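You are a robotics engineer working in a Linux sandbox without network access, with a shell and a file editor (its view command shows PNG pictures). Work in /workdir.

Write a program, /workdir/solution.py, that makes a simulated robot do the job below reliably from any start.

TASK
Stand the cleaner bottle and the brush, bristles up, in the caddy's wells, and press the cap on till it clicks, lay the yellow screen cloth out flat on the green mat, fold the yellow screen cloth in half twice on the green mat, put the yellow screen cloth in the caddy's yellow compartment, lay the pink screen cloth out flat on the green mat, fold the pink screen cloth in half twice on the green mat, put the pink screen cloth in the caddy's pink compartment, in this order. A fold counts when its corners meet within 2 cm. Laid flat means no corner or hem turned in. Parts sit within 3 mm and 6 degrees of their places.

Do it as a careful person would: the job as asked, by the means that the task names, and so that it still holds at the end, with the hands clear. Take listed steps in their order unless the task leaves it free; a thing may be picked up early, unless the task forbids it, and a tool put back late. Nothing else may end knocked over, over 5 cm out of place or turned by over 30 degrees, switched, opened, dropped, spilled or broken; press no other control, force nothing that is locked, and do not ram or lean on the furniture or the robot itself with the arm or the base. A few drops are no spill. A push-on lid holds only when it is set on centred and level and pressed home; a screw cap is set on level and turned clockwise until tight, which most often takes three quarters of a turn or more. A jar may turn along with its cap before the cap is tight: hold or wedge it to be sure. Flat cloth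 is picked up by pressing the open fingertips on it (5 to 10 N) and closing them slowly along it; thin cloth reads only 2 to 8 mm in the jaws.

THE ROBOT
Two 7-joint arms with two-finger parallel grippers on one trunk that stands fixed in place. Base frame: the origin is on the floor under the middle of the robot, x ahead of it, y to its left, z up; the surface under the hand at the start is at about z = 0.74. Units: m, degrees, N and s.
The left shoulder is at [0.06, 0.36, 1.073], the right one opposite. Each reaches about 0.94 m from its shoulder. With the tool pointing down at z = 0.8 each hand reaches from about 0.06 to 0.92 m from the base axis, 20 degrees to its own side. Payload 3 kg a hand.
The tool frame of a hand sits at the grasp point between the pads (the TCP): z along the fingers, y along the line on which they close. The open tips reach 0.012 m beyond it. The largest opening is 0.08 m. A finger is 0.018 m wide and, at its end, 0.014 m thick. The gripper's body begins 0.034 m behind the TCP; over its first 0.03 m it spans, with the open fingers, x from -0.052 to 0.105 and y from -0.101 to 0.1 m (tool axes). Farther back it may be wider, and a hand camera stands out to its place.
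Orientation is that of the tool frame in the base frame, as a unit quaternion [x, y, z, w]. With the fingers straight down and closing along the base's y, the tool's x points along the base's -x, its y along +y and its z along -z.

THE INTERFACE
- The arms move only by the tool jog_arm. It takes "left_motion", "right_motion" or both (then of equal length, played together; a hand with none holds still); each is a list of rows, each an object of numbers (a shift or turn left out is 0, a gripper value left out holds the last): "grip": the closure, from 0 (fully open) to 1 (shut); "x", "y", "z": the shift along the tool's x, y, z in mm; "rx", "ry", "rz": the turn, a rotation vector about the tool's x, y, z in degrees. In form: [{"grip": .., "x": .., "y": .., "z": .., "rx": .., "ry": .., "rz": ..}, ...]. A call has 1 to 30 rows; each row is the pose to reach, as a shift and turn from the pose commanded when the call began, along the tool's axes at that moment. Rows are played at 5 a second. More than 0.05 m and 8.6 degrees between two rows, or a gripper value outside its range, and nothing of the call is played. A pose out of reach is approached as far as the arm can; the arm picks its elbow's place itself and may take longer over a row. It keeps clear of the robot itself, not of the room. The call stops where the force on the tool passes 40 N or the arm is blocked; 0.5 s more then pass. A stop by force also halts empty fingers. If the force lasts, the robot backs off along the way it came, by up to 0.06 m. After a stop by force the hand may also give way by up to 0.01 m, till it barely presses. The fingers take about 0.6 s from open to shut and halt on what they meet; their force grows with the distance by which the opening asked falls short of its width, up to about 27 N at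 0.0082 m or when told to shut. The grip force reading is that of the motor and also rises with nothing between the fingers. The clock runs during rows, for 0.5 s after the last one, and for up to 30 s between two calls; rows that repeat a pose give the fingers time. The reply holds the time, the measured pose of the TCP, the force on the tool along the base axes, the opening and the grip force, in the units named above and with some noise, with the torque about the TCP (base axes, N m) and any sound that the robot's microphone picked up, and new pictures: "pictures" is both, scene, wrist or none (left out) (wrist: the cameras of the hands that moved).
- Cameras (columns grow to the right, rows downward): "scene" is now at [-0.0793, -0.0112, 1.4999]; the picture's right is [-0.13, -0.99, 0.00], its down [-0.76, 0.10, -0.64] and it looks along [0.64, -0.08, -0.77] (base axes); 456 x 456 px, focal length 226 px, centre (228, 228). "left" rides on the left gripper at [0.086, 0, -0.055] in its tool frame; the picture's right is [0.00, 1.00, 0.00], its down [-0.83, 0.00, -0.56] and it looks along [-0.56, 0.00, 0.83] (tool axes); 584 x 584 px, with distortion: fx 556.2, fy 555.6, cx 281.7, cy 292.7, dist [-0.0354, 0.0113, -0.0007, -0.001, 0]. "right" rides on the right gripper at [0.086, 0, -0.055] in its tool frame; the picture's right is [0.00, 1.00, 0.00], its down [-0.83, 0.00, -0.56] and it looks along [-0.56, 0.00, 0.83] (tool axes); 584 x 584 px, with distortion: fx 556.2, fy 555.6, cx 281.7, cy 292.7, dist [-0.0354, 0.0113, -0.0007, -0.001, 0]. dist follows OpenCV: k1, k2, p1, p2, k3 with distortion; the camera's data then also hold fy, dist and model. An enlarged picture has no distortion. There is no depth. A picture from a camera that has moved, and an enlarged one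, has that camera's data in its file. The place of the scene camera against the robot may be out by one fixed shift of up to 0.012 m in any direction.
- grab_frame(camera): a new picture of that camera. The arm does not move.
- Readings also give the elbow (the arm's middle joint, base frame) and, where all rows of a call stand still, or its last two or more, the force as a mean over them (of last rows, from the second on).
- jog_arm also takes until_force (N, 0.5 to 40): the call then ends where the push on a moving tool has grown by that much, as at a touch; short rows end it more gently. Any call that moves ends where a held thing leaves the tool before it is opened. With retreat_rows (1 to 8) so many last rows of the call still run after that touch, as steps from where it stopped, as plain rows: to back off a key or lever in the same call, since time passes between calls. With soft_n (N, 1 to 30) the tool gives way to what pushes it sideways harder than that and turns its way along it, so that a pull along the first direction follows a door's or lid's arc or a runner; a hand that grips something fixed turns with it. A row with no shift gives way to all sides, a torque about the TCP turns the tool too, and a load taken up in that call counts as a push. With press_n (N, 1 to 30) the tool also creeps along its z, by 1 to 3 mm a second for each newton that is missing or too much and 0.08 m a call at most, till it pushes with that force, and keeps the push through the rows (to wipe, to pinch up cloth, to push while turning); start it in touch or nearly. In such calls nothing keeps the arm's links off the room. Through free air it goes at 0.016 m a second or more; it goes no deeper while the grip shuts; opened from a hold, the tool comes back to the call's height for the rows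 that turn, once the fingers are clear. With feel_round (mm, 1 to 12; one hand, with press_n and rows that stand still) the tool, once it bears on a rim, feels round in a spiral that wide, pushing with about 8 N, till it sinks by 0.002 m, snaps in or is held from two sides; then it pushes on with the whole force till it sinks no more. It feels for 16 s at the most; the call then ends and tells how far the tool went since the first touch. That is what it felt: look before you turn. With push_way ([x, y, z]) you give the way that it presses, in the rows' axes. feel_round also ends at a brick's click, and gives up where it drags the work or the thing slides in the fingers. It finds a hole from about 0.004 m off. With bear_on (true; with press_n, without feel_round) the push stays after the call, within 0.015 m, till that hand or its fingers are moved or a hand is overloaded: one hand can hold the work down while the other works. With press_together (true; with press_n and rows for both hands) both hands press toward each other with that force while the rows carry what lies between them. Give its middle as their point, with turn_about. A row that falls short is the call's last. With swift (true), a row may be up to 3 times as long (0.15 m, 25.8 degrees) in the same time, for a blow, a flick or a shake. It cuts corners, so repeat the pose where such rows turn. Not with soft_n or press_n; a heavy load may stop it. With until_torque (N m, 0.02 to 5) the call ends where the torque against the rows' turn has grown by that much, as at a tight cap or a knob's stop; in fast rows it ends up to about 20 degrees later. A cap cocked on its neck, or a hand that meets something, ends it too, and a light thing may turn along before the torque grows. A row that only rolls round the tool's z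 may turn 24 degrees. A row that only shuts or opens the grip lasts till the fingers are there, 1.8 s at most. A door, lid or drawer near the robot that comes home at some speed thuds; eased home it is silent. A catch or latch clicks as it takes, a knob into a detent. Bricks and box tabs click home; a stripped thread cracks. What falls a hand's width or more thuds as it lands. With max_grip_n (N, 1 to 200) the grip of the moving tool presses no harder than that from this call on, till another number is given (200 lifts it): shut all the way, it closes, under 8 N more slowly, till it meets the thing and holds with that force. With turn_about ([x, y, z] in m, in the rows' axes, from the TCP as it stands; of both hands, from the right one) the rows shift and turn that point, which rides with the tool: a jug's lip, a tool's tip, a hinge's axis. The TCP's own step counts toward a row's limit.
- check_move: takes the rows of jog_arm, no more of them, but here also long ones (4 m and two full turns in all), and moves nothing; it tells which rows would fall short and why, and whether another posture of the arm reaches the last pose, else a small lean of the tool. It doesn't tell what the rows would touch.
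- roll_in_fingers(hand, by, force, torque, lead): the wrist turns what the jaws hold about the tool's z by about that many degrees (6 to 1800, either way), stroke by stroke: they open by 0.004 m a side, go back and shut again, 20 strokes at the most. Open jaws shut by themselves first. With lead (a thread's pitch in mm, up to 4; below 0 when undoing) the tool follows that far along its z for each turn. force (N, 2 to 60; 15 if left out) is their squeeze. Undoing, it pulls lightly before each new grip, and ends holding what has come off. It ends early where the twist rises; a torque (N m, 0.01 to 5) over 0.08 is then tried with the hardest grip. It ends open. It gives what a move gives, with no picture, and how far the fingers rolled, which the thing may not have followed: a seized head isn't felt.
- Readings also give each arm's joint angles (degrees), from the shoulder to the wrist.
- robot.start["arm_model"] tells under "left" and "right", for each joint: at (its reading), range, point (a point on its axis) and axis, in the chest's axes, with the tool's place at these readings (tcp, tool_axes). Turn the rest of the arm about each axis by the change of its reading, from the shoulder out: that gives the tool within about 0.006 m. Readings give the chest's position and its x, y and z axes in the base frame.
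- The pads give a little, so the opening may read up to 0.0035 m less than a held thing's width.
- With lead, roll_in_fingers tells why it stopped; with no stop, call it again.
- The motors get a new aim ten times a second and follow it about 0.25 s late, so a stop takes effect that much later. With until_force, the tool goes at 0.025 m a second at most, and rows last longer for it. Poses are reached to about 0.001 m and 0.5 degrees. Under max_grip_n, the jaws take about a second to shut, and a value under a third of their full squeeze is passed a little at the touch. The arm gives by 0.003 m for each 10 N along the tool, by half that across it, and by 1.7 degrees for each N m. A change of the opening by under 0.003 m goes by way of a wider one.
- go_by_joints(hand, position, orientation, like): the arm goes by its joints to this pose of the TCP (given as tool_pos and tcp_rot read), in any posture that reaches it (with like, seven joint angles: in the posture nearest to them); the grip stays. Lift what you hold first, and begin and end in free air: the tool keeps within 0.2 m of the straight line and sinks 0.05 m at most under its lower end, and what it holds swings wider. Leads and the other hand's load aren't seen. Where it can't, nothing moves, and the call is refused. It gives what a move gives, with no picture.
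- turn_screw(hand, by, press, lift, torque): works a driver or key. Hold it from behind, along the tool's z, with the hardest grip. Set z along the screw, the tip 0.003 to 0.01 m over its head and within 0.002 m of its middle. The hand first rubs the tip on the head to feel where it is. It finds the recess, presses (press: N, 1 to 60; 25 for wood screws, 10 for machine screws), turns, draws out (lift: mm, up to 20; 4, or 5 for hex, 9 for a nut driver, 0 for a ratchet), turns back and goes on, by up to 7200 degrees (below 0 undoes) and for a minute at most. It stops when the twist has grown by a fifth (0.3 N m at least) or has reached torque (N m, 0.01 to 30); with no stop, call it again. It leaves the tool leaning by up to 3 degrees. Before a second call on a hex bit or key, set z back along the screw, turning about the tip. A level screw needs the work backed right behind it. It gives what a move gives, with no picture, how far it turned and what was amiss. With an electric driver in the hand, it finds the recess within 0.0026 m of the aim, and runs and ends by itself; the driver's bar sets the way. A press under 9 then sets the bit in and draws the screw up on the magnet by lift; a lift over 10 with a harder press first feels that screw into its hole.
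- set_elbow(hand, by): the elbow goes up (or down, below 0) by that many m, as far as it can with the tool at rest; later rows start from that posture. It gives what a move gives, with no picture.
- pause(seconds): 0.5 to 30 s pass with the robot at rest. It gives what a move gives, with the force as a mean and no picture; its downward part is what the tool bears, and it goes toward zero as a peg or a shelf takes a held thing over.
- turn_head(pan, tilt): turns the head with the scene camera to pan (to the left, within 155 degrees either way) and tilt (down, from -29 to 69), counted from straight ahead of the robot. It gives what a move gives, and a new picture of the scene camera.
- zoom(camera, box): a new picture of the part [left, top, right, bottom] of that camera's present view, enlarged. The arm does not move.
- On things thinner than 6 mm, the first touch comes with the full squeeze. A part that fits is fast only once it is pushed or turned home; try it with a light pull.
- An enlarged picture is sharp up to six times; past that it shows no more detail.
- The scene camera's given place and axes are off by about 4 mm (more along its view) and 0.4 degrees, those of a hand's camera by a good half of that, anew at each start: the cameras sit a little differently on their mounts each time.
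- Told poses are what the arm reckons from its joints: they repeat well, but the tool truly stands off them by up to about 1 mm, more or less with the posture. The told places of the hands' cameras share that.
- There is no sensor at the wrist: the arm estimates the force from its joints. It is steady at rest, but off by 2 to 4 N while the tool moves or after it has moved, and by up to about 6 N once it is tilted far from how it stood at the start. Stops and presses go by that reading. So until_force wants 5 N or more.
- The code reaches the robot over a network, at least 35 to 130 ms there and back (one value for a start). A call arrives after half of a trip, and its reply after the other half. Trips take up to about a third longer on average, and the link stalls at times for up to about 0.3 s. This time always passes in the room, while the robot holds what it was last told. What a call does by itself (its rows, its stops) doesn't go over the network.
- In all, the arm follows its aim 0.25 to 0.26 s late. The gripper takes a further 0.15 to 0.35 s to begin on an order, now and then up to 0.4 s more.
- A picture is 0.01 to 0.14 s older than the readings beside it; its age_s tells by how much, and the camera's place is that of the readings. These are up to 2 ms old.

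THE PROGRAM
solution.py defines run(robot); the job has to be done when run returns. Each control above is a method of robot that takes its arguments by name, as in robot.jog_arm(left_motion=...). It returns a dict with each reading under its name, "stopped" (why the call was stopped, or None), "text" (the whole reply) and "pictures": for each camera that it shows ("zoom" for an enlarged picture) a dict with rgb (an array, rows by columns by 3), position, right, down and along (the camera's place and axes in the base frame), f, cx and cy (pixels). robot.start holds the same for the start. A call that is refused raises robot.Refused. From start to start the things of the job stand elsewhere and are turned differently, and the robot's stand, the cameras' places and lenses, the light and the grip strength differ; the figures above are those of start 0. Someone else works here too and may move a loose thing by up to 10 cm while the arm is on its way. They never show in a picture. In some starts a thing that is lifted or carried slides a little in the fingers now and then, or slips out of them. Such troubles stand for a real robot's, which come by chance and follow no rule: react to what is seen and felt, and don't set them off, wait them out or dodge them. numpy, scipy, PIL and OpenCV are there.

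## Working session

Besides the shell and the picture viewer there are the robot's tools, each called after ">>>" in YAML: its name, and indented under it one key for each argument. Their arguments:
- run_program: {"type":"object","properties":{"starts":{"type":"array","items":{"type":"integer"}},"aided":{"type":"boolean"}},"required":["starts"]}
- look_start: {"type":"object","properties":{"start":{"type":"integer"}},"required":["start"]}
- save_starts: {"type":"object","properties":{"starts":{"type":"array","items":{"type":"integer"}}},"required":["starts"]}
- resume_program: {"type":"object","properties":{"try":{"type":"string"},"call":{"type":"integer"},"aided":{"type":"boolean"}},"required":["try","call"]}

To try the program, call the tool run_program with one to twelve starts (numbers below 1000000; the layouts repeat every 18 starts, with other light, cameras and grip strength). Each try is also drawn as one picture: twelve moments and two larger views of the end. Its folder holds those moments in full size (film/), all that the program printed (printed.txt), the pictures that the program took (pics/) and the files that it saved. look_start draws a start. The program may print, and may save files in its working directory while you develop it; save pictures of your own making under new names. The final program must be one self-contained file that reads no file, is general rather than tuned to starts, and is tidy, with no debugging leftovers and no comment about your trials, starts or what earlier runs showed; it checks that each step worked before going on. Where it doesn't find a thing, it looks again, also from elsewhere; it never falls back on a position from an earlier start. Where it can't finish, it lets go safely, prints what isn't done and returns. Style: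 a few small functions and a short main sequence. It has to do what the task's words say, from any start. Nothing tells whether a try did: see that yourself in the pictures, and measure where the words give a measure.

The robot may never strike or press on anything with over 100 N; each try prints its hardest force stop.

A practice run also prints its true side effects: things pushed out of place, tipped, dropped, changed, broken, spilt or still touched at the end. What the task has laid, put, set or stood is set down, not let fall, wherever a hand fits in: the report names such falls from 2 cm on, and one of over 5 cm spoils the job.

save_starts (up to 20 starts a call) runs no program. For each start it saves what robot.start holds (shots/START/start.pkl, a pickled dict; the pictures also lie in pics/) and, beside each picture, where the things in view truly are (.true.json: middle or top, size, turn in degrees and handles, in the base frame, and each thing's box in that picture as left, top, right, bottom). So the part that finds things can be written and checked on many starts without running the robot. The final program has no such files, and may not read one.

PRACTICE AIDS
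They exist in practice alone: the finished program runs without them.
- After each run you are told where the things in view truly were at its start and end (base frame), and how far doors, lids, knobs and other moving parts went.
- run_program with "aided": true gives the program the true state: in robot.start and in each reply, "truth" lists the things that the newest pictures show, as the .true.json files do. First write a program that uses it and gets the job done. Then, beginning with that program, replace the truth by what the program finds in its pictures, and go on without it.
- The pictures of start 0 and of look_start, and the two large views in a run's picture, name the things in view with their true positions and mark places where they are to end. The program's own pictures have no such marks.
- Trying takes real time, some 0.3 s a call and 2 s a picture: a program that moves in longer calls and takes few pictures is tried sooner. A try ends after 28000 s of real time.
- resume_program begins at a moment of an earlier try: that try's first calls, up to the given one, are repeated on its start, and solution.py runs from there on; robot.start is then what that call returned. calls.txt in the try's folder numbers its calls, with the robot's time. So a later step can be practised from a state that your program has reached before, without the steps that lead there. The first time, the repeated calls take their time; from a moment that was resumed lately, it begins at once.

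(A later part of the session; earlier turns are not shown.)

```bash
cd /workdir; cat dev/fold.py; cat dev/main.py; cat dev/v0b.py
```

```text
# ---------------------------------------------------------------- folding and putting away

# Courses of the hands: the distance to go until the place where they let go of a crease, and the TCP's height
DESCENT = ((0.2, 0.92), (0.16, 0.87), (0.04, 0.78), (0, TOUCH + 0.012))
IRONING = ((-0.008, TOUCH + 0.025), (-0.022, TOUCH + 0.006), (-0.024, TOUCH + 0.003), (-0.024, TOUCH + 0.02))

# Taking up the packet: how far the outer and the inner fingertip are in from its crease and how high, in mm; rows to get there
STROKE = (((-6, 20, 58, 23), 0), ((-6, 0.5, 58, 3), 5), ((3, 0.5, 58, 3), 3), ((6, 6, 58, 3), 3), ((10, 10, 58, 3), 3),
          ((15, 9, 58, 3), 2), ((16, 7, 58, 9), 2), ((17, 6, 28, 7), 8))

# The right hand's course over a wall of the caddy: how far beyond the wall, the TCP's height, the roll
OVER_WALL = ((0.029, 0.94, -35), (0.019, 0.902, -35), (-0.036, 0.885, -30), (-0.096, 0.84, -20), (-0.131, 0.8, -8),
             (-0.144, 0.77, 0), (-0.156, 0.764, 0))


def middle_line(corners, side):
    """Pinches at the middles of a side and of the one opposite."""
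    a, b = ((corners[k] + corners[(k + 1) % 4]) / 2 for k in (side, side + 2))
    return by_hand(*[Spot(end + way * 0.016, heading(way) + 90, np.zeros(2))
                     for end, way in ((a, unit(b - a)), (b, unit(a - b)))])


def first_creases(bench, corners):
    """The middle lines of a flat cloth that the hands can take, the handier one first."""
    lines = [middle_line(corners, side) for side in (0, 1)]
    return sorted(filter(bench.can_hold, lines), key=lambda spots: abs(pair_angle(spots['left'].at, spots['right'].at)))


def fold_course(bench, gap, angles):
    """The pair's angle, the way of the drag and its end that leave a folded cloth within easy reach."""
    courses = []
    for angle, way in angles:
        ahead = way * towards(angle)
        depths = (0.03, -0.19 if ahead[1] > 0.1 else -0.13)
        end = bench.placed([ahead * 0.08] + [perp(ahead) * side * (gap / 2 + 0.016) + ahead * depth
                                             for side in (1, -1) for depth in depths])
        pairs = [pair(end - ahead * back, angle, gap, TOUCH) for back in (0, DESCENT[0][0])]
        if angle:
            pairs.append(pair(end - ahead * 0.045, -angle, SIZE / 2 - 0.032, TOUCH))
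        courses.append((max(strain(hand, pose) for poses in pairs for hand, pose in poses.items()), angle, ahead, end))
    return min(courses, key=lambda course: course[0])[1:]


def fold(bench, name, angles, ironing):
    """Lifts the cloth by the middle line in the hands, so that it hangs double, and lays it down. Gives the new crease's side."""
    left, right = bench.pose('left')[:2], bench.pose('right')[:2]
    gap = dist(left, right)
    angle, ahead, end = fold_course(bench, gap, angles)
    note(bench, 'held', bench.width('left'), bench.width('right'), angle, ahead.round(1).tolist())

    def at(back, z):
        return pair(end - ahead * back, angle, gap, z, lean(gap))
    lifted = pair((left + right) / 2, pair_angle(left, right), gap, DESCENT[0][1], lean(gap))
    bench.move(in_turn(lifted, at(*DESCENT[0])), speed=0.12, smooth=4, pictures=P['pics'])
    if len(holding(bench, SIDE)) < 2:
        note(bench, 'LOST', bench.width('left'), bench.width('right'))
        bench.places[name] = let_down(bench)
        return None
    bench.move(in_turn(*[at(*point) for point in DESCENT[1:]]), speed=0.1, smooth=4, pictures=P['pics'])
    snap(bench, 'left', 'down'); snap(bench, 'right', 'down'); now(bench, 'down')
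    bench.move({hand: [()] for hand in ironing}, opening=0.03)
    bench.move({hand: [at(0, TOUCH + 0.035)[hand]] for hand in ironing}, speed=0.08)
    bench.move({hand: [()] for hand in ironing}, opening=0.001)
    bench.move({hand: [at(*point)[hand] for point in IRONING] for hand in ironing}, speed=0.04)
    bench.move({hand: [()] for hand in SIDE}, opening=0.02)
    bench.move({hand: [(KEEP, KEEP, TOUCH + 0.08)] for hand in SIDE}, speed=0.12)
    bench.places[name] = end - ahead * 0.045
    return ahead


def pinch_crease(bench, spots, least):
    """Pinches up a ridge along a middle line. True if the fingers stand apart by the least for all its layers."""
    pinch(bench, spots, 0.06, P['force'], 0.005, 0.005)
    if all(least < bench.width(hand) < 0.009 for hand in spots):
        return True
    note(bench, 'MISS', *[bench.width(hand) for hand in spots])
    put_back(bench, spots, 0.06)
    return False


def ridge_ahead(bench, hand, name):
    """The height of the arch that a hem makes in front of a hand's open fingers, and how far it is off their middle."""
    pose, pic = bench.pose(hand), bench.picture(hand)
    offsets, heights = np.arange(-0.028, 0.0285, 0.001), np.arange(-0.012, 0.03, 0.0005)
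    hem = pose[:2] - 0.016 * towards(pose[3]) + offsets[:, None] * towards(pose[3] + 90)
    pixels = project(pic, [(*point, TABLE + z) for z in heights for point in hem]).reshape(len(heights), -1, 2)
    cloth = colour(cv2.remap(pic['rgb'], pixels.astype(np.float32), None, cv2.INTER_LINEAR), name)
    arch = gaussian_filter1d(heights[np.argmax(cloth, axis=0)], 1.5)
    return arch.max() - (arch[:28].min() + arch[28:].min()) / 2, offsets[np.argmax(arch)]


def take_doubled(bench, name, spots, first):
    """Takes both layers of a doubled cloth by its middle line. True if both hands have them.

    Only at the crease do the layers rise together, so the hand there pinches first. Lifting its pinch
    draws the ridge through to the open hem, where the other hand closes on it without pressing.
    """
    second = other_hand(first)
    if not (hover(bench, spots, 0.06) and pinch_crease(bench, {first: spots[first]}, 0.0033)):
        return False
    for lift in np.arange(0.038, 0.06, 0.005):
        bench.move({first: [(KEEP, KEEP, TOUCH + lift)], second: [(KEEP, KEEP, TOUCH + 0.04)]}, speed=0.06)
        bench.move({first: [(KEEP, KEEP, TOUCH + 0.006)]}, speed=0.06)
        bench.move({second: [(KEEP, KEEP, TOUCH + 0.006)]}, pictures='wrist')
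        height, offset = ridge_ahead(bench, second, name)
        snap(bench, second, f'h{height * 1000:.1f} o{offset * 1000:.0f}')
        if height > 0.0075:
            break
    bench.move({second: [()]}, opening=0.02)
    if height > 0.006 and abs(offset) < 0.007:
        bench.move({second: [()]}, opening=0, max_grip_n=P['grip'])
        snap(bench, second, f'w{bench.width(second) * 1000:.1f}')
        if 0.0038 < bench.width(second) < 0.009:
            return True
    note(bench, 'MISS', bench.width(first), bench.width(second))
    put_back(bench, spots, 0.07)
    return False


def fold_in_half(bench, name, corners):
    """Folds a flat cloth and lays it aslant, so that both hands get at its new middle line. Gives its corners and crease."""
    spots = first_creases(bench, corners)[0]
    show(bench, spots, 'fold1')
    if not (hover(bench, spots, 0.06) and pinch_crease(bench, spots, 0.0009)):
        return None
    crease = fold(bench, name, list(product((-45, 45), (1, -1))), SIDE)
    ring = bench.find_cloth(name, 0.45)
    if crease is not None and has_shape(ring, SIZE / 2, SIZE, 0.005):
        return corners_of(ring), crease
    return None


def fold_again(bench, name, corners, first_crease):
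    """Folds a doubled cloth. Gives the corners and the crease of the packet."""
    for _ in range(5):
        spots = middle_line(corners, int(np.argmax(side_lengths(corners)[:2])))
        if not bench.can_hold(spots):
            break
        show(bench, spots, 'fold2')
        first = max(SIDE, key=lambda hand: spots[hand].at @ first_crease)
        crease = fold(bench, name, [(0, -1)], [other_hand(first)]) if take_doubled(bench, name, spots, first) else None
        ring = bench.find_cloth(name, 0.45)
        if crease is not None and has_shape(ring, SIZE / 2, SIZE / 2, 0.0015):
            return quad(ring), crease
        if not has_shape(ring, SIZE / 2, SIZE, 0.013):
            break
        corners = corners_of(ring)
    return None


def grip_crease(bench, edge, inward):
    """Strokes the packet's crease upright with one fingertip and closes the other on it. True if all four layers are held."""
    yaw = wrap(heading(inward) + 90, 45)

    def pose_and_opening(fingertips):
        outer, inner = np.reshape(fingertips, (2, 2)) / 1000
        tilt, middle = heading(inner - outer), (outer + inner) / 2 + 0.0125 * perp(unit(inner - outer))
        return np.array([*(edge + inward * middle[0]), TABLE + middle[1] + 0.0017, yaw, -12, -tilt]), dist(outer, inner)
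    pose, opening = pose_and_opening(STROKE[0][0])
    bench.park('left')
    if not bench.go({'right': pose + (0, 0, 0.05, 0, 0, 0)}, opening=opening, max_grip_n=200):
        return False
    bench.move({'right': [pose]}, speed=0.1)
    for (first, _), (last, count) in zip(STROKE, STROKE[1:]):
        poses, openings = zip(*map(pose_and_opening, np.linspace(first, last, count + 1)[1:]))
        bench.play({'right': wobbling(poses + poses[-1:] * 2)}, {'right': openings})
        if last[0] in (10, 17): snap(bench, 'right', f"{bench.state['right_ft_force'][2]:.0f}N")
    bench.move({'right': [()]}, opening=0, max_grip_n=P['grip'])
    snap(bench, 'right', f"w{bench.width('right') * 1000:.1f}"); now(bench, 'shut')
    note(bench, 'packet', bench.width('right'))
    if bench.width('right') > 0.0043:
        return True
    bench.move({'right': [()]}, opening=0.03)
    bench.move({'right': [(KEEP, KEEP, TOUCH + 0.08)]})
    return False


def take_packet(bench, name, corners, crease):
    """Takes the folded cloth by the middle of its last crease and lifts it till it hangs. True if it is held."""
    for _ in range(3):
        a, b = max(zip(corners, np.roll(corners, -1, axis=0)), key=lambda side: sum(side) @ crease)
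        middle, inward = (a + b) / 2, perp(unit(b - a))
        show(bench, {}, 'take'); draw(bench)
        if grip_crease(bench, middle, inward):
            bench.move({'right': [(*(middle + inward * 0.07), 0.85, KEEP, KEEP, 0), (*(middle + inward * 0.12), 0.94)]}, speed=0.1, smooth=3)
            return bool(holding(bench, ['right']))
        ring = bench.find_cloth(name, 0.45)
        if not has_shape(ring, SIZE / 2, SIZE / 2, 0.012):
            break
        corners = quad(ring)
    return False


def lay_in(bench, name):
    """Draws the hanging packet over the far wall of its compartment and lays it down. The rim strokes its layers together."""
    wall, angle = in_caddy(bench.caddy, np.add(COMPARTMENTS[name], (0.096, 0.005))), bench.caddy[2]
    course = [(*(wall + towards(angle) * beyond), z, angle + 90, -12, roll) for beyond, z, roll in OVER_WALL]
    bench.move({'right': course[:1]}, speed=0.12, smooth=4)
    now(bench, 'over')
    note(bench, 'over', bench.width('right'), round(dist(bench.pose('right'), course[0]), 3))
    bench.move({'right': course[1:]}, speed=0.08, smooth=3)
    snap(bench, 'right', 'laid'); now(bench, 'laid')
    bench.move({'right': [()]}, opening=0.02)
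    bench.move({'right': [(KEEP, KEEP, 0.9)]})


def stow(bench, name, corners, crease):
    """Puts the packet into its compartment. True if it is seen there, still folded."""
    if not take_packet(bench, name, corners, crease):
        return False
    lay_in(bench, name)
    ring = bench.cloth_in_caddy(name)
    show(bench, {}, 'stowed'); now(bench, 'stowed')
    walls = in_caddy(bench.caddy, rectangle(COMPARTMENTS[name], 0.104, 0.102))
    if ring is not None and 0.19 < area(ring) / SIZE ** 2 < 0.36 and all(depth_in(walls, point) > 0 for point in ring):
        return True
    fetch_back(bench, name)
    return False


def put_away(bench, name):
    """Lays a cloth flat, folds it twice and stows it. After a step that went wrong it begins anew."""
    for _ in range(P['attempts']):
        half = fold_in_half(bench, name, lay_flat(bench, name))
        packet = half and fold_again(bench, name, *half)
        if packet and stow(bench, name, *packet):
            return
    raise Failed(f'the {name} cloth does not stay neatly folded')


# ---------------------------------------------------------------- the job

def put_away_cloths(bench, name, waiting=None):
    bench.other = waiting and move_aside(bench, waiting)
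    put_away(bench, name)


def run(robot):
    robot = Logged(robot)
    vary(robot)
    bench = Bench(robot)
    steps = [('finding the mat and the caddy', Bench.find_bearings),
             ('standing the bottle in its well', stand_in_well, BOTTLE),
             ('standing the brush in its well', stand_in_well, BRUSH),
             ('pressing the cap on', press_cap_on),
             ('folding the yellow cloth and putting it away', put_away_cloths, 'yellow', 'pink'),
             ('folding the pink cloth and putting it away', put_away_cloths, 'pink')]
    try:
        while steps:
            _, step, *arguments = steps[0]
            step(bench, *arguments)
            note(bench, 'DONE', steps[0][0][:24], round(bench.state['time']))
            dump(bench)
            steps.pop(0)
    except (Failed, robot.Refused) as trouble:
        print(f'Stopped: {trouble}. Not done:', '; '.join(step[0] for step in steps))
    show(bench, {}, 'end')
    bench.move({hand: [(KEEP, KEEP, max(bench.pose(hand)[2], 1.0))] for hand in SIDE}, opening=0.08)

def vary(robot):
    P.update(cap=1100, snaps=1, skip=('down', 'up'))
```

```bash
cd /workdir; cat dev/cloth.py; cat dev/hooks.py dev/logger.py
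```

```text
# ---------------------------------------------------------------- reading a cloth's outline

SIZE = 0.295        # side of a cloth
SPAN = 0.056        # opening with which one layer is pinched up
P = dict(low=0.004, ease=0.003, crest=0.014, release=0.02, roll=4, force=10, over=0.01, h=0.028, tilt=21, fwd=0.05, ajar=0.013, grip=20, pics=None, kitpics=None, rounds=36, slack=0.0004, ftol=0.0105, attempts=3, iron1=1, cap=1000)
STEP = 0.002        # spacing of an outline's points

Tip = namedtuple('Tip', 'index at edges runs corner')
Spot = namedtuple('Spot', 'at across shift')
Hold = namedtuple('Hold', 'worth spots body corner_hand length')


def area(ring):
    return cross(ring, np.roll(ring, -1, axis=0)).sum() / 2


def centre_of(ring):
    weights = cross(ring, np.roll(ring, -1, axis=0))
    return weights @ (ring + np.roll(ring, -1, axis=0)) / (3 * weights.sum())


def evened(outline):
    """The outline smoothed, counter-clockwise and in even steps."""
    ring = gaussian_filter1d(outline if area(outline) > 0 else outline[::-1], 1.5, axis=0, mode='wrap')
    ring = np.vstack([ring, ring[:1]])
    length = np.r_[0, np.cumsum(np.linalg.norm(np.diff(ring, axis=0), axis=1))]
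    return np.array([np.interp(np.arange(0, length[-1], STEP), length, column) for column in ring.T]).T


def largest(plan, mask):
    """The outline of a mask's largest patch, if that is large enough for a cloth."""
    return next((evened(outline) for outline in plan.outlines(mask)[:1] if abs(area(outline)) > 0.003), None)


def depth_in(ring, point):
    """How far a point lies inside an outline; below zero outside."""
    return cv2.pointPolygonTest(ring.astype(np.float32), (float(point[0]), float(point[1])), True)


def stretch_of(ring, first, last):
    way = 1 if last >= first else -1
    return ring[np.arange(first, last + way, way) % len(ring)]


def bow(part):
    """How far the points of a piece of outline lie to the left of its chord."""
    return cross(unit(part[-1] - part[0]), part - part[0])


def straight_run(ring, index, way):
    """How far the outline goes on from a tip without a marked bend."""
    for count in range(16, 220, 2):
        part = stretch_of(ring, index + 8 * way, index + count * way)
        turn = unit(part[-1] - part[-7]) @ unit(part[-1] - part[0])
        if abs(bow(part)).max() > 0.003 + 0.05 * count * STEP or (turn < 0.7 and abs(bow(part)).max() > 0.007):
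            break
    return (count - 6) * STEP


def tips(ring):
    """The outline's convex points; corner tells from 0 to 1 how much one looks like a corner of the cloth."""
    def bend(count):
        before, after = ring - np.roll(ring, count, axis=0), np.roll(ring, -count, axis=0) - ring
        return np.degrees(np.arctan2(cross(before, after), (before * after).sum(axis=1)))
    turn = (bend(6) + bend(11) + bend(16)) / 3
    found = []
    for i in np.flatnonzero((turn > 28) & (turn == maximum_filter1d(turn, 25, mode='wrap'))):
        sides = [stretch_of(ring, i + 9 * way, i + 30 * way) for way in (-1, 1)]
        edges = [unit(side[-1] - side[0]) for side in sides]
        angle = np.degrees(np.arccos(np.clip(edges[0] @ edges[1], -1, 1)))
        meet = sides[0][0] + edges[0] * cross(sides[1][0] - sides[0][0], edges[1]) / (cross(*edges) + 1e-9)
        crooked = sum(abs(bow(side)).max() for side in sides)
        corner = np.exp(-((angle - 90) / 24) ** 2 - (dist(meet, ring[i]) / 0.028) ** 2) / (1 + (crooked / 0.005) ** 2)
        found.append(Tip(i, meet if corner > 0.3 else ring[i], edges, [straight_run(ring, i, way) for way in (-1, 1)], corner))
    return found


def hem_spot(at, inward):
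    """A pinch across a hem. The inner finger stands still and the outer one draws the hem towards it."""
    return Spot(at + inward * (SPAN / 2 + P['over']), heading(inward), inward * SPAN / 2)


def widened(spot, span):
    return Spot(spot.at + spot.shift * (span / SPAN - 1), spot.across, spot.shift * span / SPAN)


def corner_spot(tip, side):
    edge = tip.edges[side]
    return hem_spot(tip.at + 0.014 * edge, perp(edge) * (1 if side else -1))


def edge_spot(ring, index):
    part = stretch_of(ring, index - 8, index + 8)
    return hem_spot(part[8], perp(unit(part[-1] - part[0])))


def tip_spots(tip):
    """Ways to take hold at a tip. Flat cloth only rises between fingers that close along its threads."""
    if tip.corner > 0.3:
        return [corner_spot(tip, side) for side in (0, 1)]
    inward = unit(tip.edges[0] + tip.edges[1])
    return [Spot(tip.at + 0.028 * inward, heading(inward) + 90, np.zeros(2))]


def by_hand(*spots):
    return dict(zip(SIDE, sorted(spots, key=lambda spot: -spot.at[1])))


def on_cloth(ring, spot):
    return depth_in(ring, spot.at + spot.shift * 1.2) > 0


def corner_holds(ring, found):
    """Two-hand holds at both corners of a hem."""
    for a, b in permutations([tip for tip in found if tip.corner > 0.12], 2):
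        hem = stretch_of(ring, a.index, a.index + (b.index - a.index) % len(ring))
        length, waves = len(hem) * STEP, bow(hem)
        if 0.24 < length < SIZE + 0.035 and dist(a.at, b.at) > 0.2 and -0.022 < waves.min() and waves.max() < 0.045:
            first, second = corner_spot(a, 1), corner_spot(b, 0)
            worth = 3 * np.sqrt(a.corner * b.corner) * np.exp(-((length - SIZE) / 0.05) ** 2) / (1 + np.ptp(waves) / 0.04)
            yield Hold(worth, by_hand(first, second), unit(first.shift + second.shift), None, SIZE - 0.028)


def hem_holds(ring, found):
    """Two-hand holds on a hem: at one of its corners, and as far along it as it lies open."""
    for tip, side in product(found, (0, 1)):
        first, way = corner_spot(tip, side), 2 * side - 1
        if tip.runs[side] < SIZE + 0.02 and on_cloth(ring, first):
            for reach in np.arange(min(tip.runs[side] - 0.025, 0.25), 0.115, -0.02):
                second = edge_spot(ring, tip.index + way * int(reach / STEP))
                spots = by_hand(first, second)
                hand = 'left' if spots['left'] is first else 'right'
                if on_cloth(ring, second):
                    yield Hold((0.1 + 0.9 * tip.corner) * (reach / 0.24) ** 1.5, spots, unit(first.shift), hand, reach)


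def cross_holds(ring, found):
    """Two-hand holds at far ends. Opposite corners would only double the cloth into a triangle."""
    for a, b in permutations(found, 2):
        length = dist(a.at, b.at)
        seconds = tip_spots(b) if length < 0.36 else [edge_spot(ring, b.index + count) for count in (-40, 40)]
        for first, second in product(tip_spots(a), seconds):
            if dist(first.at, second.at) > 0.2:
                yield Hold(min(length, 0.36) * (0.3 + 0.5 * a.corner) * (0.8 + 0.2 * b.corner), by_hand(first, second), None, None, 0.34)


def quad(ring):
    """Corners, counter-clockwise, of the four straight sides that fit an outline."""
    box = cv2.boxPoints(cv2.minAreaRect(ring.astype(np.float32))).astype(float)
    box = box if area(box) > 0 else box[::-1]
    lines = []
    for a, b in zip(box, np.roll(box, -1, axis=0)):
        along = unit(b - a)
        part, depth = (ring - a) @ along / dist(a, b), cross(along, ring - a)
        near = ring[(part > 0.1) & (part < 0.9) & (depth < 0.4 * abs(cross(along, box - a)).max())]
        near = near if len(near) > 5 else np.array([a, b])
        lines.append(cv2.fitLine(near.astype(np.float32) * 1000, cv2.DIST_L1, 0, 0.01, 0.001).ravel())
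    return np.array([(p[2:] + p[:2] * cross(q[2:] - p[2:], q[:2]) / (cross(p[:2], q[:2]) + 1e-6)) / 1000
                     for p, q in zip(np.roll(lines, 1, axis=0), lines)])


def corners_of(ring):
    """The corners of a four-sided outline, each where the edges close by it meet."""
    found = [tip.at for tip in tips(ring) if tip.corner > 0.3]
    return np.array([next((at for at in found if dist(at, corner) < 0.012), corner) for corner in quad(ring)])


def side_lengths(corners):
    return np.linalg.norm(np.roll(corners, -1, axis=0) - corners, axis=1)


def misfit(ring, corners):
    """How far an outline strays from a four-sided figure, a missing corner included."""
    stray = max(abs(depth_in(corners, point)) for point in ring[::2])
    return max(stray, *(np.linalg.norm(ring - corner, axis=1).min() for corner in corners))


def has_shape(ring, short, long, under):
    """Whether an outline is a rectangle of that size. A layer that sticks out adds to a side, a pleat takes from it."""
    if ring is None:
        return False
    corners = quad(ring)
    sides = side_lengths(corners).reshape(2, 2)
    excess = sides[:, np.argsort(sides.sum(axis=0))] - (short, long)
    return misfit(ring, corners) < max(0.01, under) and -under < excess.min() and excess.max() < 0.0145

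def truth(r, name):
    for a in (r.get('truth') or []) if isinstance(r, dict) else (r or []):
        if a['name'] == name: return a
def note(bench, *a):
    bench.robot.note(*a)
_S = {'n': 0}
def seen(bench, name, ring, plan=None):
    if ring is None: return
    show(bench, {}, '')
    plan, found = plan or bench.plan, tips(ring)
    im = np.ascontiguousarray(plan.rgb[..., ::-1])
    px = lambda p: tuple(int(v) for v in plan.pixels(np.asarray(p)[:2])[0])
    for q in ring[::2]: cv2.circle(im, px(q), 0, (255, 255, 255), -1)
    t = truth(bench.robot.last_truth, name + ' screen cloth')
    if t:
        for k in t['own_corners']: cv2.circle(im, px(k), 6, (0, 0, 255), 2)
    for tip in found:
        if tip.corner > 0.2: cv2.putText(im, f'{tip.corner:.1f}', px(tip.at), 0, 0.7, (255, 255, 255), 2)
    Q = quad(ring)
    D = t and sorted(round(1000 * np.linalg.norm(np.subtract(a, b))) for a, b in combinations(t['own_corners'], 2))
    bench.robot.note('shape', _S['n'], name, t and t['lies_open'], D, (side_lengths(Q) * 1000).round().astype(int).tolist(), round(misfit(ring, Q) * 1000))
    _S.update(im=im, px=px, name=name, c=(ring.min(0) + ring.max(0)) / 2, txt=f"{t['lies_open'] if t else ''} a{area(ring) / SIZE ** 2:.2f} m{misfit(ring, Q) * 1000:.0f}")
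    bench.robot.note('seen', _S['n'], name, _S['txt'], t and t['own_corners'], side_lengths(Q).round(3).tolist(), round(bench.state['time']))
    np.save(f'ring{_S["n"]}.npy', ring)
def show(bench, spots, text):
    if 'im' not in _S: return
    im, px = _S.pop('im'), _S['px']
    for h, s in spots.items():
        d = towards(s.across) * 0.028
        cv2.line(im, px(s.at - d), px(s.at + d), (255, 0, 0) if h == 'left' else (255, 255, 0), 4)
    u, v = np.clip(px(_S['c']), 240, im.shape[0] - 240)
    im = np.ascontiguousarray(im[v - 240:v + 240, u - 240:u + 240][::-1, ::-1]) if False else np.ascontiguousarray(im[v - 240:v + 240, u - 240:u + 240])
    cv2.putText(im, _S['txt'] + ' ' + text, (5, 470), 0, 0.9, (255, 255, 255), 2)
    cv2.imwrite(f'o{_S["n"]}.jpg', im)
    bench.robot.note('act', _S['n'], text)
    _S['n'] += 1
MATS = {0:(.657,-.225),1:(.557,-.075),2:(.657,-.175),3:(.607,-.075),4:(.607,-.125),5:(.707,-.075),6:(.657,-.125),7:(.507,-.075),8:(.657,-.175),9:(.607,-.125),10:(.607,-.025),11:(.607,-.125),12:(.657,-.025),13:(.707,-.075),14:(.557,-.075),15:(.657,-.075),16:(.607,-.025),17:(.557,-.175)}
def resumed(robot):
    """Bench for a resumed try; KNOWN is generated by dev/known.py."""
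    robot = Logged(robot); bench = Bench(robot)
    p = np.r_[robot.start['left_tool_pos'], robot.start['right_tool_pos'], robot.start['time'] * 0.01]
    k = min(KNOWN, key=lambda k: np.abs(np.array(k['key']) - p).sum())
    mx, my = MATS[k['start'] % 18]
    bench.mat = (mx - 0.25, mx + 0.25, my + 0.585); bench.caddy = np.array([*k['caddy'][:2], k['caddy'][2] + 90])
    bench.errors = {h: np.array(e) for h, e in k['errors'].items()}
    note(bench, 'errors', k['errors']); note(bench, 'caddy', k['caddy'])
    return robot, bench, k['start'], k['tag']

NAMES = {'bottle': 'screen cleaner bottle', 'brush': 'dusting brush', 'cap': 'bottle cap'}
def check(bench, tag, found):
    o = []
    for k, foot in found.items():
        t = truth(bench.robot.last_truth, NAMES[k])
        o.append(f"{k} {((foot[:2] - t['centre'][:2]) * 1000).round(1).tolist()} z{t['foot_top_z'][0]} t{t['tilt']}" if t else f'{k} {foot.round(3).tolist()}')
    c = truth(bench.robot.last_truth, 'cleaning caddy')
    if c and tag == 'survey': o.append(f"caddy {((bench.caddy - (*c['centre'][:2], c['yaw'] + 90)) * (1000, 1000, 1)).round(1).tolist()}")
    note(bench, tag, ' '.join(o))

def dump(bench):
    if bench.errors and 'dumped' not in _S:
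        _S['dumped'] = 1
        note(bench, 'errors', {h: e.round(5).tolist() for h, e in bench.errors.items()}); note(bench, 'mat', np.round(bench.mat, 3).tolist())

_K = [0]
def snap(bench, cam, tag):
    if not P.get('snaps') or tag in P.get('skip', ()): return
    im = bench.robot.grab_frame(camera=cam)['pictures'][cam]['rgb']
    im = np.ascontiguousarray(im[P.get("v0", 290):P.get("v0", 290) + 294, 60:504, ::-1]).astype(np.uint8)
    cv2.putText(im, f'{_S["n"] - 1}:' + tag, (40, 30), 0, 0.9, (255, 255, 255), 2)
    cv2.imwrite(f's{_K[0]}.png', im); _K[0] += 1
_R = []
def draw(bench):
    if not P.get('draw'): return
    if not _R: _R.append(np.random.default_rng(int(abs(bench.robot.start['left_tool_pos'][0] * 1e5 + bench.robot.start['right_tool_pos'][1] * 1e4))))
    V = {k: v[_R[0].integers(len(v))] for k, v in P['draw'].items()}
    P.update(V); note(bench, 'draw', _json.dumps(V))

def now(bench, tag):
    if not P.get('snaps') or tag in P.get('skip', ()): return
    bench.robot.grab_frame(camera='scene')
    t = truth(bench.robot.last_truth, _S.get('name', 'yellow') + ' screen cloth')
    if not t: return
    K = np.array(t['own_corners'])
    note(bench, 'now', tag, max(round(1000 * np.linalg.norm(K[i] - K[j])) for i, j in combinations(range(4), 2)), str(((K - K.mean(0)) * 1000).round().astype(int).tolist()).replace(' ', ''), 'top', t['top_z'],
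          [(round(bench.state[h + '_ft_force'][2]), round((bench.state[h + '_tool_pos'][2] - TOUCH) * 1000), round(bench.width(h) * 1000, 1)) for h in SIDE])

import json as _json, time as _time
class Logged:
    """Development wrapper: writes every call and reply to log.jsonl."""
    def __init__(self, robot):
        self._r = robot; self.start = robot.start; self.Refused = robot.Refused
        self._f = open('log.jsonl', 'w'); self._n = 0; self._t = 0; self.last_truth = robot.start.get('truth')
    def note(self, *a):
        self._f.write(_json.dumps({'note': ' '.join(str(x) for x in a), 'n': self._n}) + '\n'); self._f.flush()
    def __getattr__(self, name):
        fn = getattr(self._r, name)
        def call(**kw):
            if self._t > P['cap']: P['cap'] = 1e9; raise Failed('time cap')
            r = fn(**kw); self._t = r.get('time', self._t)
            self._n += 1
            if r.get('truth'): self.last_truth = r['truth']
            d = {k: v for k, v in r.items() if k not in ('pictures', 'truth', 'arm_model')}
            if r.get('truth'): d['truth'] = [t for t in r['truth'] if 'shirt' not in t['name']]
            a = {k: (v if not k.endswith('_motion') else [len(v), v[-1]]) for k, v in kw.items()}
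            self._f.write(_json.dumps({'n': self._n, 'call': name, 'args': a, 'reply': d, 'pics': list(r.get('pictures') or {})}, default=lambda o: np.asarray(o).tolist()) + '\n'); self._f.flush()
            return r
        return call

def layout(robot):
    L = {0: [0.689, -0.432], 1: [0.597, -0.235], 2: [0.675, -0.334], 3: [0.591, -0.241], 4: [0.638, -0.298], 5: [0.726, -0.244], 6: [0.636, -0.284], 7: [0.521, -0.233], 8: [0.7, -0.334], 9: [0.605, -0.295], 10: [0.677, -0.184], 11: [0.591, -0.297], 12: [0.635, -0.235], 13: [0.727, -0.235], 14: [0.576, -0.256], 15: [0.693, -0.237], 16: [0.58, -0.187], 17: [0.58, -0.352]}
    c = [a for a in robot.start['truth'] if a['name'] == 'cleaning caddy'][0]['centre'][:2]
    return min(L, key=lambda i: abs(L[i][0] - c[0]) + abs(L[i][1] - c[1]))
```

```bash
cd /workdir; cat dev/cam.py dev/things.py; cat dev/kit.py
```

```text
# ---------------------------------------------------------------- pictures

def axes(pic):
    return np.array([pic['right'], pic['down'], pic['along']])


def lens(pic):
    matrix = np.array([[pic['f'], 0, pic['cx'] - 0.5], [0, pic.get('fy') or pic['f'], pic['cy'] - 0.5], [0, 0, 1]])
    return matrix, np.array(pic['dist'] if pic.get('dist') is not None else [0] * 5, float)


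def project(pic, points):
    """Pixels of points of the base frame; those far outside the view are put just outside it."""
    local = (np.reshape(points, (-1, 3)) - pic['position']) @ axes(pic).T
    local = np.clip(local / np.maximum(local[:, 2:], 1e-3), -1.5, 1.5)
    return cv2.projectPoints(local, np.zeros(3), np.zeros(3), *lens(pic))[0][:, 0]


def on_plane(pic, pixels, z):
    flat = cv2.undistortPoints(np.reshape(pixels, (-1, 1, 2)).astype(float), *lens(pic))[:, 0]
    rays = np.c_[flat, np.ones(len(flat))] @ axes(pic)
    return (pic['position'] + rays * (z - pic['position'][2]) / rays[:, 2:])[:, :2]


class Plan:
    """A picture redrawn as seen from straight above, true to scale at height z; rows run along x, columns along y."""

    def __init__(self, pic, centre, half, z=TABLE, step=0.001):
        self.origin, self.step = np.asarray(centre[:2]) - half, step
        size = int(2 * half / step)
        coarse = np.arange(0, size + 8, 8) * step
        grid = np.stack(np.meshgrid(coarse + self.origin[0], coarse + self.origin[1], z, indexing='ij'), axis=-1)
        pixels = project(pic, grid).reshape(len(coarse), len(coarse), 2).astype(np.float32)
        pixels = cv2.warpAffine(pixels, np.eye(2, 3) * 8, (size, size))
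        self.rgb = cv2.remap(pic['rgb'], pixels, None, cv2.INTER_LINEAR)

    def points(self, pixels):
        return np.reshape(pixels, (-1, 2))[:, ::-1] * self.step + self.origin

    def pixels(self, points):
        return np.round((np.reshape(points, (-1, 2)) - self.origin) / self.step)[:, ::-1].astype(np.int32)

    def outlines(self, mask):
        """The outlines of a mask, the largest first."""
        found = cv2.findContours(mask, cv2.RETR_EXTERNAL, cv2.CHAIN_APPROX_NONE)[0]
        return [self.points(c) for c in sorted(found, key=cv2.contourArea, reverse=True)]


def colour(rgb, name):
    r, g, b = cv2.split(cv2.GaussianBlur(rgb.astype(np.float32), (0, 0), 0.9) + 1)
    rg, rb, bg = (r - g) / (r + g), (r - b) / (r + b), (b - g) / (b + g)
    mask = {'yellow': (rg > -0.06) & (rg < 0.2) & (rb > 0.16) & (bg < -0.11) & (r > 25),
            'pink': (rg > 0.09) & (bg > -0.04) & (r > 25),
            'wood': (rg > 0.08) & (rg < 0.22) & (bg < -0.08) & (bg > -0.3) & (r > 25) & (r < 165),
            'green': (rg < -0.1) & (bg < -0.02),
            'blue': (rb < -0.15) & (bg > 0.07)}[name]
    return mask.astype(np.uint8)


def disc(size):
    return cv2.getStructuringElement(cv2.MORPH_ELLIPSE, (size, size))


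def mat_marks(plan):
    """The mat's ruling with the shading taken out, and where the bare mat is."""
    grey = np.log(plan.rgb.astype(np.float32) @ [0.5, 0.3, 0.2] + 8)
    marks = cv2.GaussianBlur(grey, (0, 0), 1.3) - cv2.GaussianBlur(grey, (0, 0), 5)
    bare = cv2.erode(colour(cv2.medianBlur(plan.rgb, 7), 'green'), np.ones((41, 41), np.uint8))
    return np.clip(100 + marks * 1000, 0, 255).astype(np.uint8), bare


def mount_effect(pic, points):
    """How points seen on the table shift with a shift and a turn of the camera along its own axes."""
    rays = np.c_[points, np.full(len(points), TABLE)] - pic['position']
    moves = np.concatenate([np.tile(axes(pic), (len(rays), 1, 1)), np.cross(axes(pic), rays[:, None])], axis=1)
    return (moves - rays[:, None] * moves[..., 2:] / rays[:, None, 2:])[..., :2].transpose(0, 2, 1)


def mount_errors(views, centre):
    """The errors of the hand cameras' mounts that make all views (hand, picture) of the mat agree."""
    plans = [Plan(pic, centre, 0.25) for _, pic in views]
    marks = [mat_marks(plan) for plan in plans]
    effects, misses = [np.zeros((0, 12))], [np.zeros(0)]
    for i, j in combinations(range(len(views)), 2):
        first = cv2.goodFeaturesToTrack(marks[i][0], 40, 0.1, 30, mask=marks[i][1] & marks[j][1], blockSize=9)
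        if first is None:
            continue
        second = cv2.calcOpticalFlowPyrLK(marks[i][0], marks[j][0], first, None, winSize=(25, 25), maxLevel=1)[0]
        a, b = plans[i].points(first), plans[j].points(second)
        effect = np.zeros((len(a), 2, 2, 6))
        effect[:, :, int(views[i][0] == 'right')] += mount_effect(views[i][1], a)
        effect[:, :, int(views[j][0] == 'right')] -= mount_effect(views[j][1], b)
        effects.append(effect.reshape(-1, 12))
        misses.append((b - a).ravel())
    spread = np.tile(np.repeat([0.002, 0.004], 3), 2)
    effect, miss = np.vstack(effects) * spread, np.concatenate(misses)
    errors = np.zeros(12)
    for scale in (0.004, 0.002, 0.001, 0.0007):
        weight = 1 / (1 + ((effect @ errors - miss) / scale) ** 2) / 0.002 ** 2
        errors = np.linalg.solve(effect.T * weight @ effect + np.eye(12), effect.T * weight @ miss)
    return dict(zip(SIDE, (errors * spread).reshape(2, 6)))


def corrected(pic, error):
    turned = Rot.from_rotvec(error[3:] @ axes(pic)).apply(axes(pic))
    return {**pic, 'position': pic['position'] + error[:3] @ axes(pic), **dict(zip(('right', 'down', 'along'), turned))}


# ---------------------------------------------------------------- finding the mat, the caddy and its parts

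FLOOR, RIM = TABLE + 0.004, TABLE + 0.036       # of the caddy
COMPARTMENTS = {'yellow': (-0.097, 0.0275), 'pink': (0.097, 0.0275)}        # in the caddy's own axes

# sections: heights and radii in mm from the bottom up, and whether the section shows the colour
Part = namedtuple('Part', 'name colour sections grip_height grip_width well')
BOTTLE = Part('bottle', 'blue', [(1, 18, 28, 18, 1), (28, 18, 66, 18, 0), (66, 18, 80, 18, 1), (80, 18, 91, 12, 1),
                                 (91, 10, 102, 10, 0), (102, 6.5, 118, 6.5, 0)], 0.1045, 0.02, (-0.08, -0.097))
BRUSH = Part('brush', 'wood', [(1, 14, 52, 14, 1), (52, 14, 65, 14, 0), (65, 12, 93, 15, 0)], 0.064, 0.028, (0.03, -0.097))
CAP = Part('cap', 'blue', [(0, 13.2, 32.5, 13.2, 1)], 0.022, 0.0265, None)

Sighting = namedtuple('Sighting', 'foot axis match')
UP = np.array([0.0, 0.0, 1.0])


def mat_bounds(pic, centre, half):
    """Near, far and left edge of as much of the mat as a picture shows."""
    plan = Plan(pic, centre, half, step=half / 300)
    mask = cv2.morphologyEx(colour(plan.rgb, 'green'), cv2.MORPH_CLOSE, np.ones((5, 5), np.uint8))
    points = plan.points(np.argwhere(cv2.morphologyEx(mask, cv2.MORPH_OPEN, np.ones((5, 5), np.uint8)))[:, ::-1])
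    if len(points) * plan.step ** 2 < 0.05:
        return None
    return np.array([*np.percentile(points[:, 0], [0.5, 99.5]), np.percentile(points[:, 1], 99.7)])


def in_caddy(caddy, points):
    """Base frame places of points given in the axes of a caddy at (x, y, angle)."""
    return caddy[:2] + np.asarray(points) @ np.array([towards(caddy[2]), towards(caddy[2] + 90)])


def rectangle(middle, half_x, half_y):
    return np.asarray(middle) + np.array([(-1, -1), (1, -1), (1, 1), (-1, 1)]) * (half_x, half_y)


def printed_frame(name, margin=0.0):
    corners = rectangle(COMPARTMENTS[name], 0.0815 + margin, 0.079 + margin)
    return np.linspace(corners, np.roll(corners, -1, axis=0), 30, endpoint=False).reshape(-1, 2)


def caddy_pose(pic, centre, half):
    """The caddy's (x, y, angle) by the coloured frames on its floor, and how well they match, from 0 to 1."""
    plan = Plan(pic, centre, half, FLOOR, half / 250)
    masks = {name: colour(plan.rgb, name).astype(np.float32) for name in COMPARTMENTS}

    def match(poses, blurred):
        total = 0
        for name, mask in blurred.items():
            for margin, weight in ((0, 0.5), (0.013, -0.5)):
                cells = (poses[:, None, :2] + in_caddy(np.r_[0, 0, poses[0, 2]], printed_frame(name, margin)) - plan.origin) / plan.step
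                total = total + weight * map_coordinates(mask, cells.transpose(2, 0, 1), order=1).mean(axis=1)
        return total

    def blur(width):
        return {name: cv2.GaussianBlur(mask, (0, 0), width / plan.step) for name, mask in masks.items()}

    coarse, fine = blur(0.005), blur(0.003)
    grid = np.stack(np.meshgrid(*[np.arange(0.1 - half, half - 0.1, 0.012)] * 2), axis=-1).reshape(-1, 2) + centre[:2]
    grid = grid[match_seeds(plan, masks, grid)]
    if not len(grid):
        return None, 0.0
    poses = [np.c_[grid, np.full(len(grid), angle)] for angle in range(-40, 41, 4)]
    start = np.vstack(poses)[np.argmax(np.concatenate([match(batch, coarse) for batch in poses]))]
    best = descend(lambda pose: -match(pose[None], fine)[0], start, [0.004, 0.004, 1.5])
    return best, float(match(best[None], masks)[0])


def match_seeds(plan, masks, grid):
    """Which places have both colours close by."""
    u, v = plan.pixels(grid).T
    return np.all([cv2.distanceTransform((mask == 0).astype(np.uint8), cv2.DIST_L2, 3)[v, u] * plan.step < 0.05
                   for mask in masks.values()], axis=0)


def descend(cost, start, steps):
    simplex = np.vstack([np.zeros(len(steps)), np.eye(len(steps))])
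    found = minimize(lambda x: cost(start + x * steps), simplex[0], method='Nelder-Mead',
                     options={'initial_simplex': simplex, 'xatol': 0.02, 'fatol': 1, 'maxfev': 150})
    return start + found.x * steps


def balanced(pic, caddy):
    """The picture with its colours scaled so that the caddy is a middle grey."""
    points = in_caddy(caddy, list(product(np.linspace(-0.19, 0.19, 30), np.linspace(-0.12, 0.12, 20))))
    pixels = project(pic, np.c_[points, np.full(len(points), FLOOR)]).astype(int)
    u, v = pixels[np.all((pixels >= 0) & (pixels < len(pic['rgb'])), axis=1)].T
    grey = np.median(pic['rgb'][v, u] if len(u) > 20 else pic['rgb'].reshape(-1, 3), axis=0)
    return {**pic, 'rgb': pic['rgb'] * (110 / (grey + 1))}


def sunk(part):
    """What shows of a part that stands in its well."""
    depth = (RIM - FLOOR) * 1000
    return part._replace(sections=[(max(low, depth), *rest) for low, *rest in part.sections if rest[1] > depth])


def painted(pic, part, foot, axis):
    """The part as the camera would see it: 2 where it has its colour, 1 elsewhere on it."""
    side = unit(np.cross(axis, [0.3, 0.5, 0.1]))
    angles = np.linspace(0, 2 * np.pi, 20, endpoint=False)[:, None]
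    circle = np.cos(angles) * side + np.sin(angles) * np.cross(axis, side)
    rings = np.array([section[:4] for section in part.sections]).reshape(-1, 2, 1, 1) / 1000
    pixels = project(pic, foot + rings[:, 0] * axis + rings[:, 1] * circle).reshape(len(part.sections), -1, 2)
    image = np.zeros(pic['rgb'].shape[:2], np.uint8)
    for section, points in zip(part.sections, pixels):
        cv2.fillConvexPoly(image, cv2.convexHull(np.round(points * 16).astype(np.int32)), 1 + section[4], shift=4)
    return image


def agreement(mask, image):
    """From 0 to 1: how well the coloured pixels on and around a painted part agree with it."""
    x, y, width, height = cv2.boundingRect(image)
    window = np.s_[max(y - 8, 0):y + height + 8, max(x - 8, 0):x + width + 8]
    mask, image = mask[window] > 0, image[window]
    around = (cv2.dilate(image, np.ones((13, 13), np.uint8)) > 0) & (image == 0)
    return np.sum(mask & (image == 2)) / (np.sum(image == 2) + np.sum(mask & around) + 50)


def sight(pic, part, near, behind=(), base=FLOOR):
    """Where a part stands in a picture. behind: painted things of the same colour, to be left out."""
    mask = cv2.morphologyEx(colour(pic['rgb'], part.colour), cv2.MORPH_OPEN, np.ones((3, 3), np.uint8))
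    for image in behind:
        mask[cv2.dilate(image, np.ones((9, 9), np.uint8)) > 0] = 0
    stats, middles = cv2.connectedComponentsWithStats(mask)[2:]
    blobs = [middles[i] for i in 1 + np.argsort(-stats[1:, cv2.CC_STAT_AREA])[:30]]
    blobs = [blob for blob in blobs if dist(on_plane(pic, blob, base)[0], near) < 0.4][:4]
    heights = [(low + high) / 2000 for low, _, high, _, coloured in part.sections if coloured]
    seeds = [on_plane(pic, blob, base + height)[0] for blob in blobs for height in heights]

    def cost(place):
        return -agreement(mask, painted(pic, part, np.r_[place, base], UP))
    found = [descend(cost, seed, [0.004, 0.004]) for seed in sorted(seeds, key=cost)[:2]]
    return max((Sighting(np.r_[place, base], UP, -cost(place)) for place in found), key=lambda s: s.match, default=None)


# ---------------------------------------------------------------- bottle, brush and cap

HOVER = FLOOR + 0.155       # TCP height from which the fingers clear every part
VIEWS = ((0.44, 90, -10), (0.36, 50, 8), (0.36, 115, 8), (0.4, 10, -10))       # height, yaw, pitch
ASIDE = sorted((0.0027 * (i * towards(0) + j * towards(60)) for i, j in product(range(-2, 3), repeat=2)), key=np.linalg.norm)


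def height_of(part):
    return part.sections[-1][2] / 1000


def in_well(bench, part, place):
    return dist(place, bench.well(part)) < 0.012


def parts_seen(bench, pic):
    """The parts that stand upright, by name."""
    found, behind = {}, []
    for part in (BOTTLE, BRUSH, CAP):
        shapes = [part, sunk(part)] if part.well else [part]
        sights = [sight(pic, shape, bench.caddy, behind) for shape in shapes]
        sights = [s for s, shape in zip(sights, shapes) if s and s.match > 0.6
                  and (not part.well or (shape is not part) == in_well(bench, part, s.foot))]
        if sights:
            found[part.name] = sights[0].foot
            behind.append(painted(pic, part, sights[0].foot, UP))
    check(bench, 'parts', found)
    bench.places.update(found)
    return found


def survey(bench, wanted):
    """Looks over the caddy, from one side after another until the wanted part is seen. Gives its place."""
    for view in VIEWS:
        found = parts_seen(bench, bench.look_at_caddy(*view))
        if wanted.name in found:
            return found[wanted.name]
    raise Failed(f'the {wanted.name} is not to be seen standing')


def others_than(bench, part):
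    """Place and top of the other tall parts."""
    return [(bench.places[other.name][:2], FLOOR + height_of(other)) for other in (BOTTLE, BRUSH)
            if other is not part and other.name in bench.places]


def free_yaw(bench, part, place):
    """The hand's heading that keeps it clear of taller parts, and its fingers of the caddy's walls."""
    z = place[2] + part.grip_height
    taller = [at - place[:2] for at, top in others_than(bench, part) if top > z + 0.025]
    walls = [in_caddy(bench.caddy, rectangle(middle, 0.096, 0.094)) for middle in COMPARTMENTS.values() if z < RIM + 0.015]

    def clearance(yaw):
        ahead, across = towards(yaw), towards(yaw + 90)
        gaps = [max(way @ ahead - 0.052, -way @ ahead - 0.105, abs(way @ across) - 0.101) - 0.013 for way in taller]
        gaps += [abs(depth_in(wall, place[:2] + across * offset)) - 0.012 for wall in walls for offset in (-0.03, 0.03)]
        return min(gaps + [0.02]) - abs(yaw - 90) * 1e-5
    return max(range(0, 161, 10), key=clearance)


def held(bench):
    return bench.width('right') > 0.008


def take(bench, part):
    """Takes a standing part from above, after a last look from close by. True if it is in the fingers."""
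    for _ in range(3):
        place = bench.places[part.name]
        bench.move({'right': [(*place[:2], HOVER, free_yaw(bench, part, place), 0, 0)]}, opening=0.08, pictures='wrist')
        if part.name not in parts_seen(bench, balanced(bench.picture('right'), bench.caddy)):
            return False
        if dist(place, bench.places[part.name]) < 0.015:
            break
    place = bench.places[part.name]
    reply = bench.move({'right': [(*place[:2], HOVER - 0.005), (*place[:2], FLOOR + part.grip_height)]},
                       speed=0.1, opening=part.grip_width + 0.018)
    if not reply['stopped']:
        bench.move({'right': [()]}, opening=0, max_grip_n=200)
    if abs(bench.width('right') - part.grip_width) < 0.006:
        return True
    let_go(bench, part)
    return False


def let_go(bench, part):
    bench.move({'right': [()]}, opening=part.grip_width + 0.018)
    bench.move({'right': [(KEEP, KEEP, max(HOVER, bench.pose('right')[2] + 0.04))]})


def carry(bench, part, goal, over):
    """Brings the held part over the goal, its foot just above the height over and the parts on its way."""
    way = np.linspace(bench.pose('right')[:2], goal[:2], 20)
    tops = [top for at, top in others_than(bench, part) if np.linalg.norm(way - at, axis=1).min() < 0.06]
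    z = max(over, *tops, RIM) + 0.014 + part.grip_height
    bench.move({'right': [(KEEP, KEEP, z), (*goal[:2], z, free_yaw(bench, part, goal))]}, speed=0.12, smooth=2, pictures=P['kitpics'])


def lower(bench, part, z):
    """Lowers the held part until it bears on something. Gives how far its foot then is above z."""
    bench.move({'right': [(KEEP, KEEP, z + part.grip_height - 0.003)]}, speed=0.025, until_force=6)
    note(bench, 'lowered', round(bench.pose('right')[2] - part.grip_height - z, 4), bench.state.get('heard'))
    return bench.pose('right')[2] - part.grip_height - z


def fit(bench, part, goal, over, sits):
    """Tries the held part at the goal and round about it until it sits; else it is put back. Then it is let go."""
    origin, done = bench.places[part.name], False
    carry(bench, part, goal, over)
    for aside in ASIDE[:19 if part.well else 7]:
        if not held(bench):
            break
        if aside.any():
            z = max(bench.pose('right')[2], over + part.grip_height) + 0.006
            bench.move({'right': [(KEEP, KEEP, z), goal[:2] + aside]}, speed=0.05)
        done = held(bench) and sits(lower(bench, part, goal[2]))
        if done:
            break
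    if held(bench) and not done:
        carry(bench, part, origin, over)
        lower(bench, part, FLOOR)
    let_go(bench, part)
    return done


def stand_in_well(bench, part):
    for _ in range(6):
        if in_well(bench, part, survey(bench, part)):
            return
        if take(bench, part):
            fit(bench, part, np.r_[bench.well(part), FLOOR], RIM, lambda gap: gap < 0.02 and held(bench))
    raise Failed(f'the {part.name} does not go into its well')


def press_cap_on(bench):
    def clicks(_):
        if 'snap' not in bench.sounds and held(bench):
            bench.play({'right': [bench.pose('right')] * 5}, press_n=25, feel_round=5)
            note(bench, 'felt', round(bench.pose('right')[2] - CAP.grip_height - FLOOR - 0.09, 4), bench.state.get('heard'))
        return 'snap' in bench.sounds

    for _ in range(5):
        survey(bench, CAP)
        bench.sounds = ''
        if take(bench, CAP) and fit(bench, CAP, bench.places['bottle'] + UP * 0.09, FLOOR + height_of(BOTTLE), clicks):
            return
    raise Failed('the cap does not click on')
```

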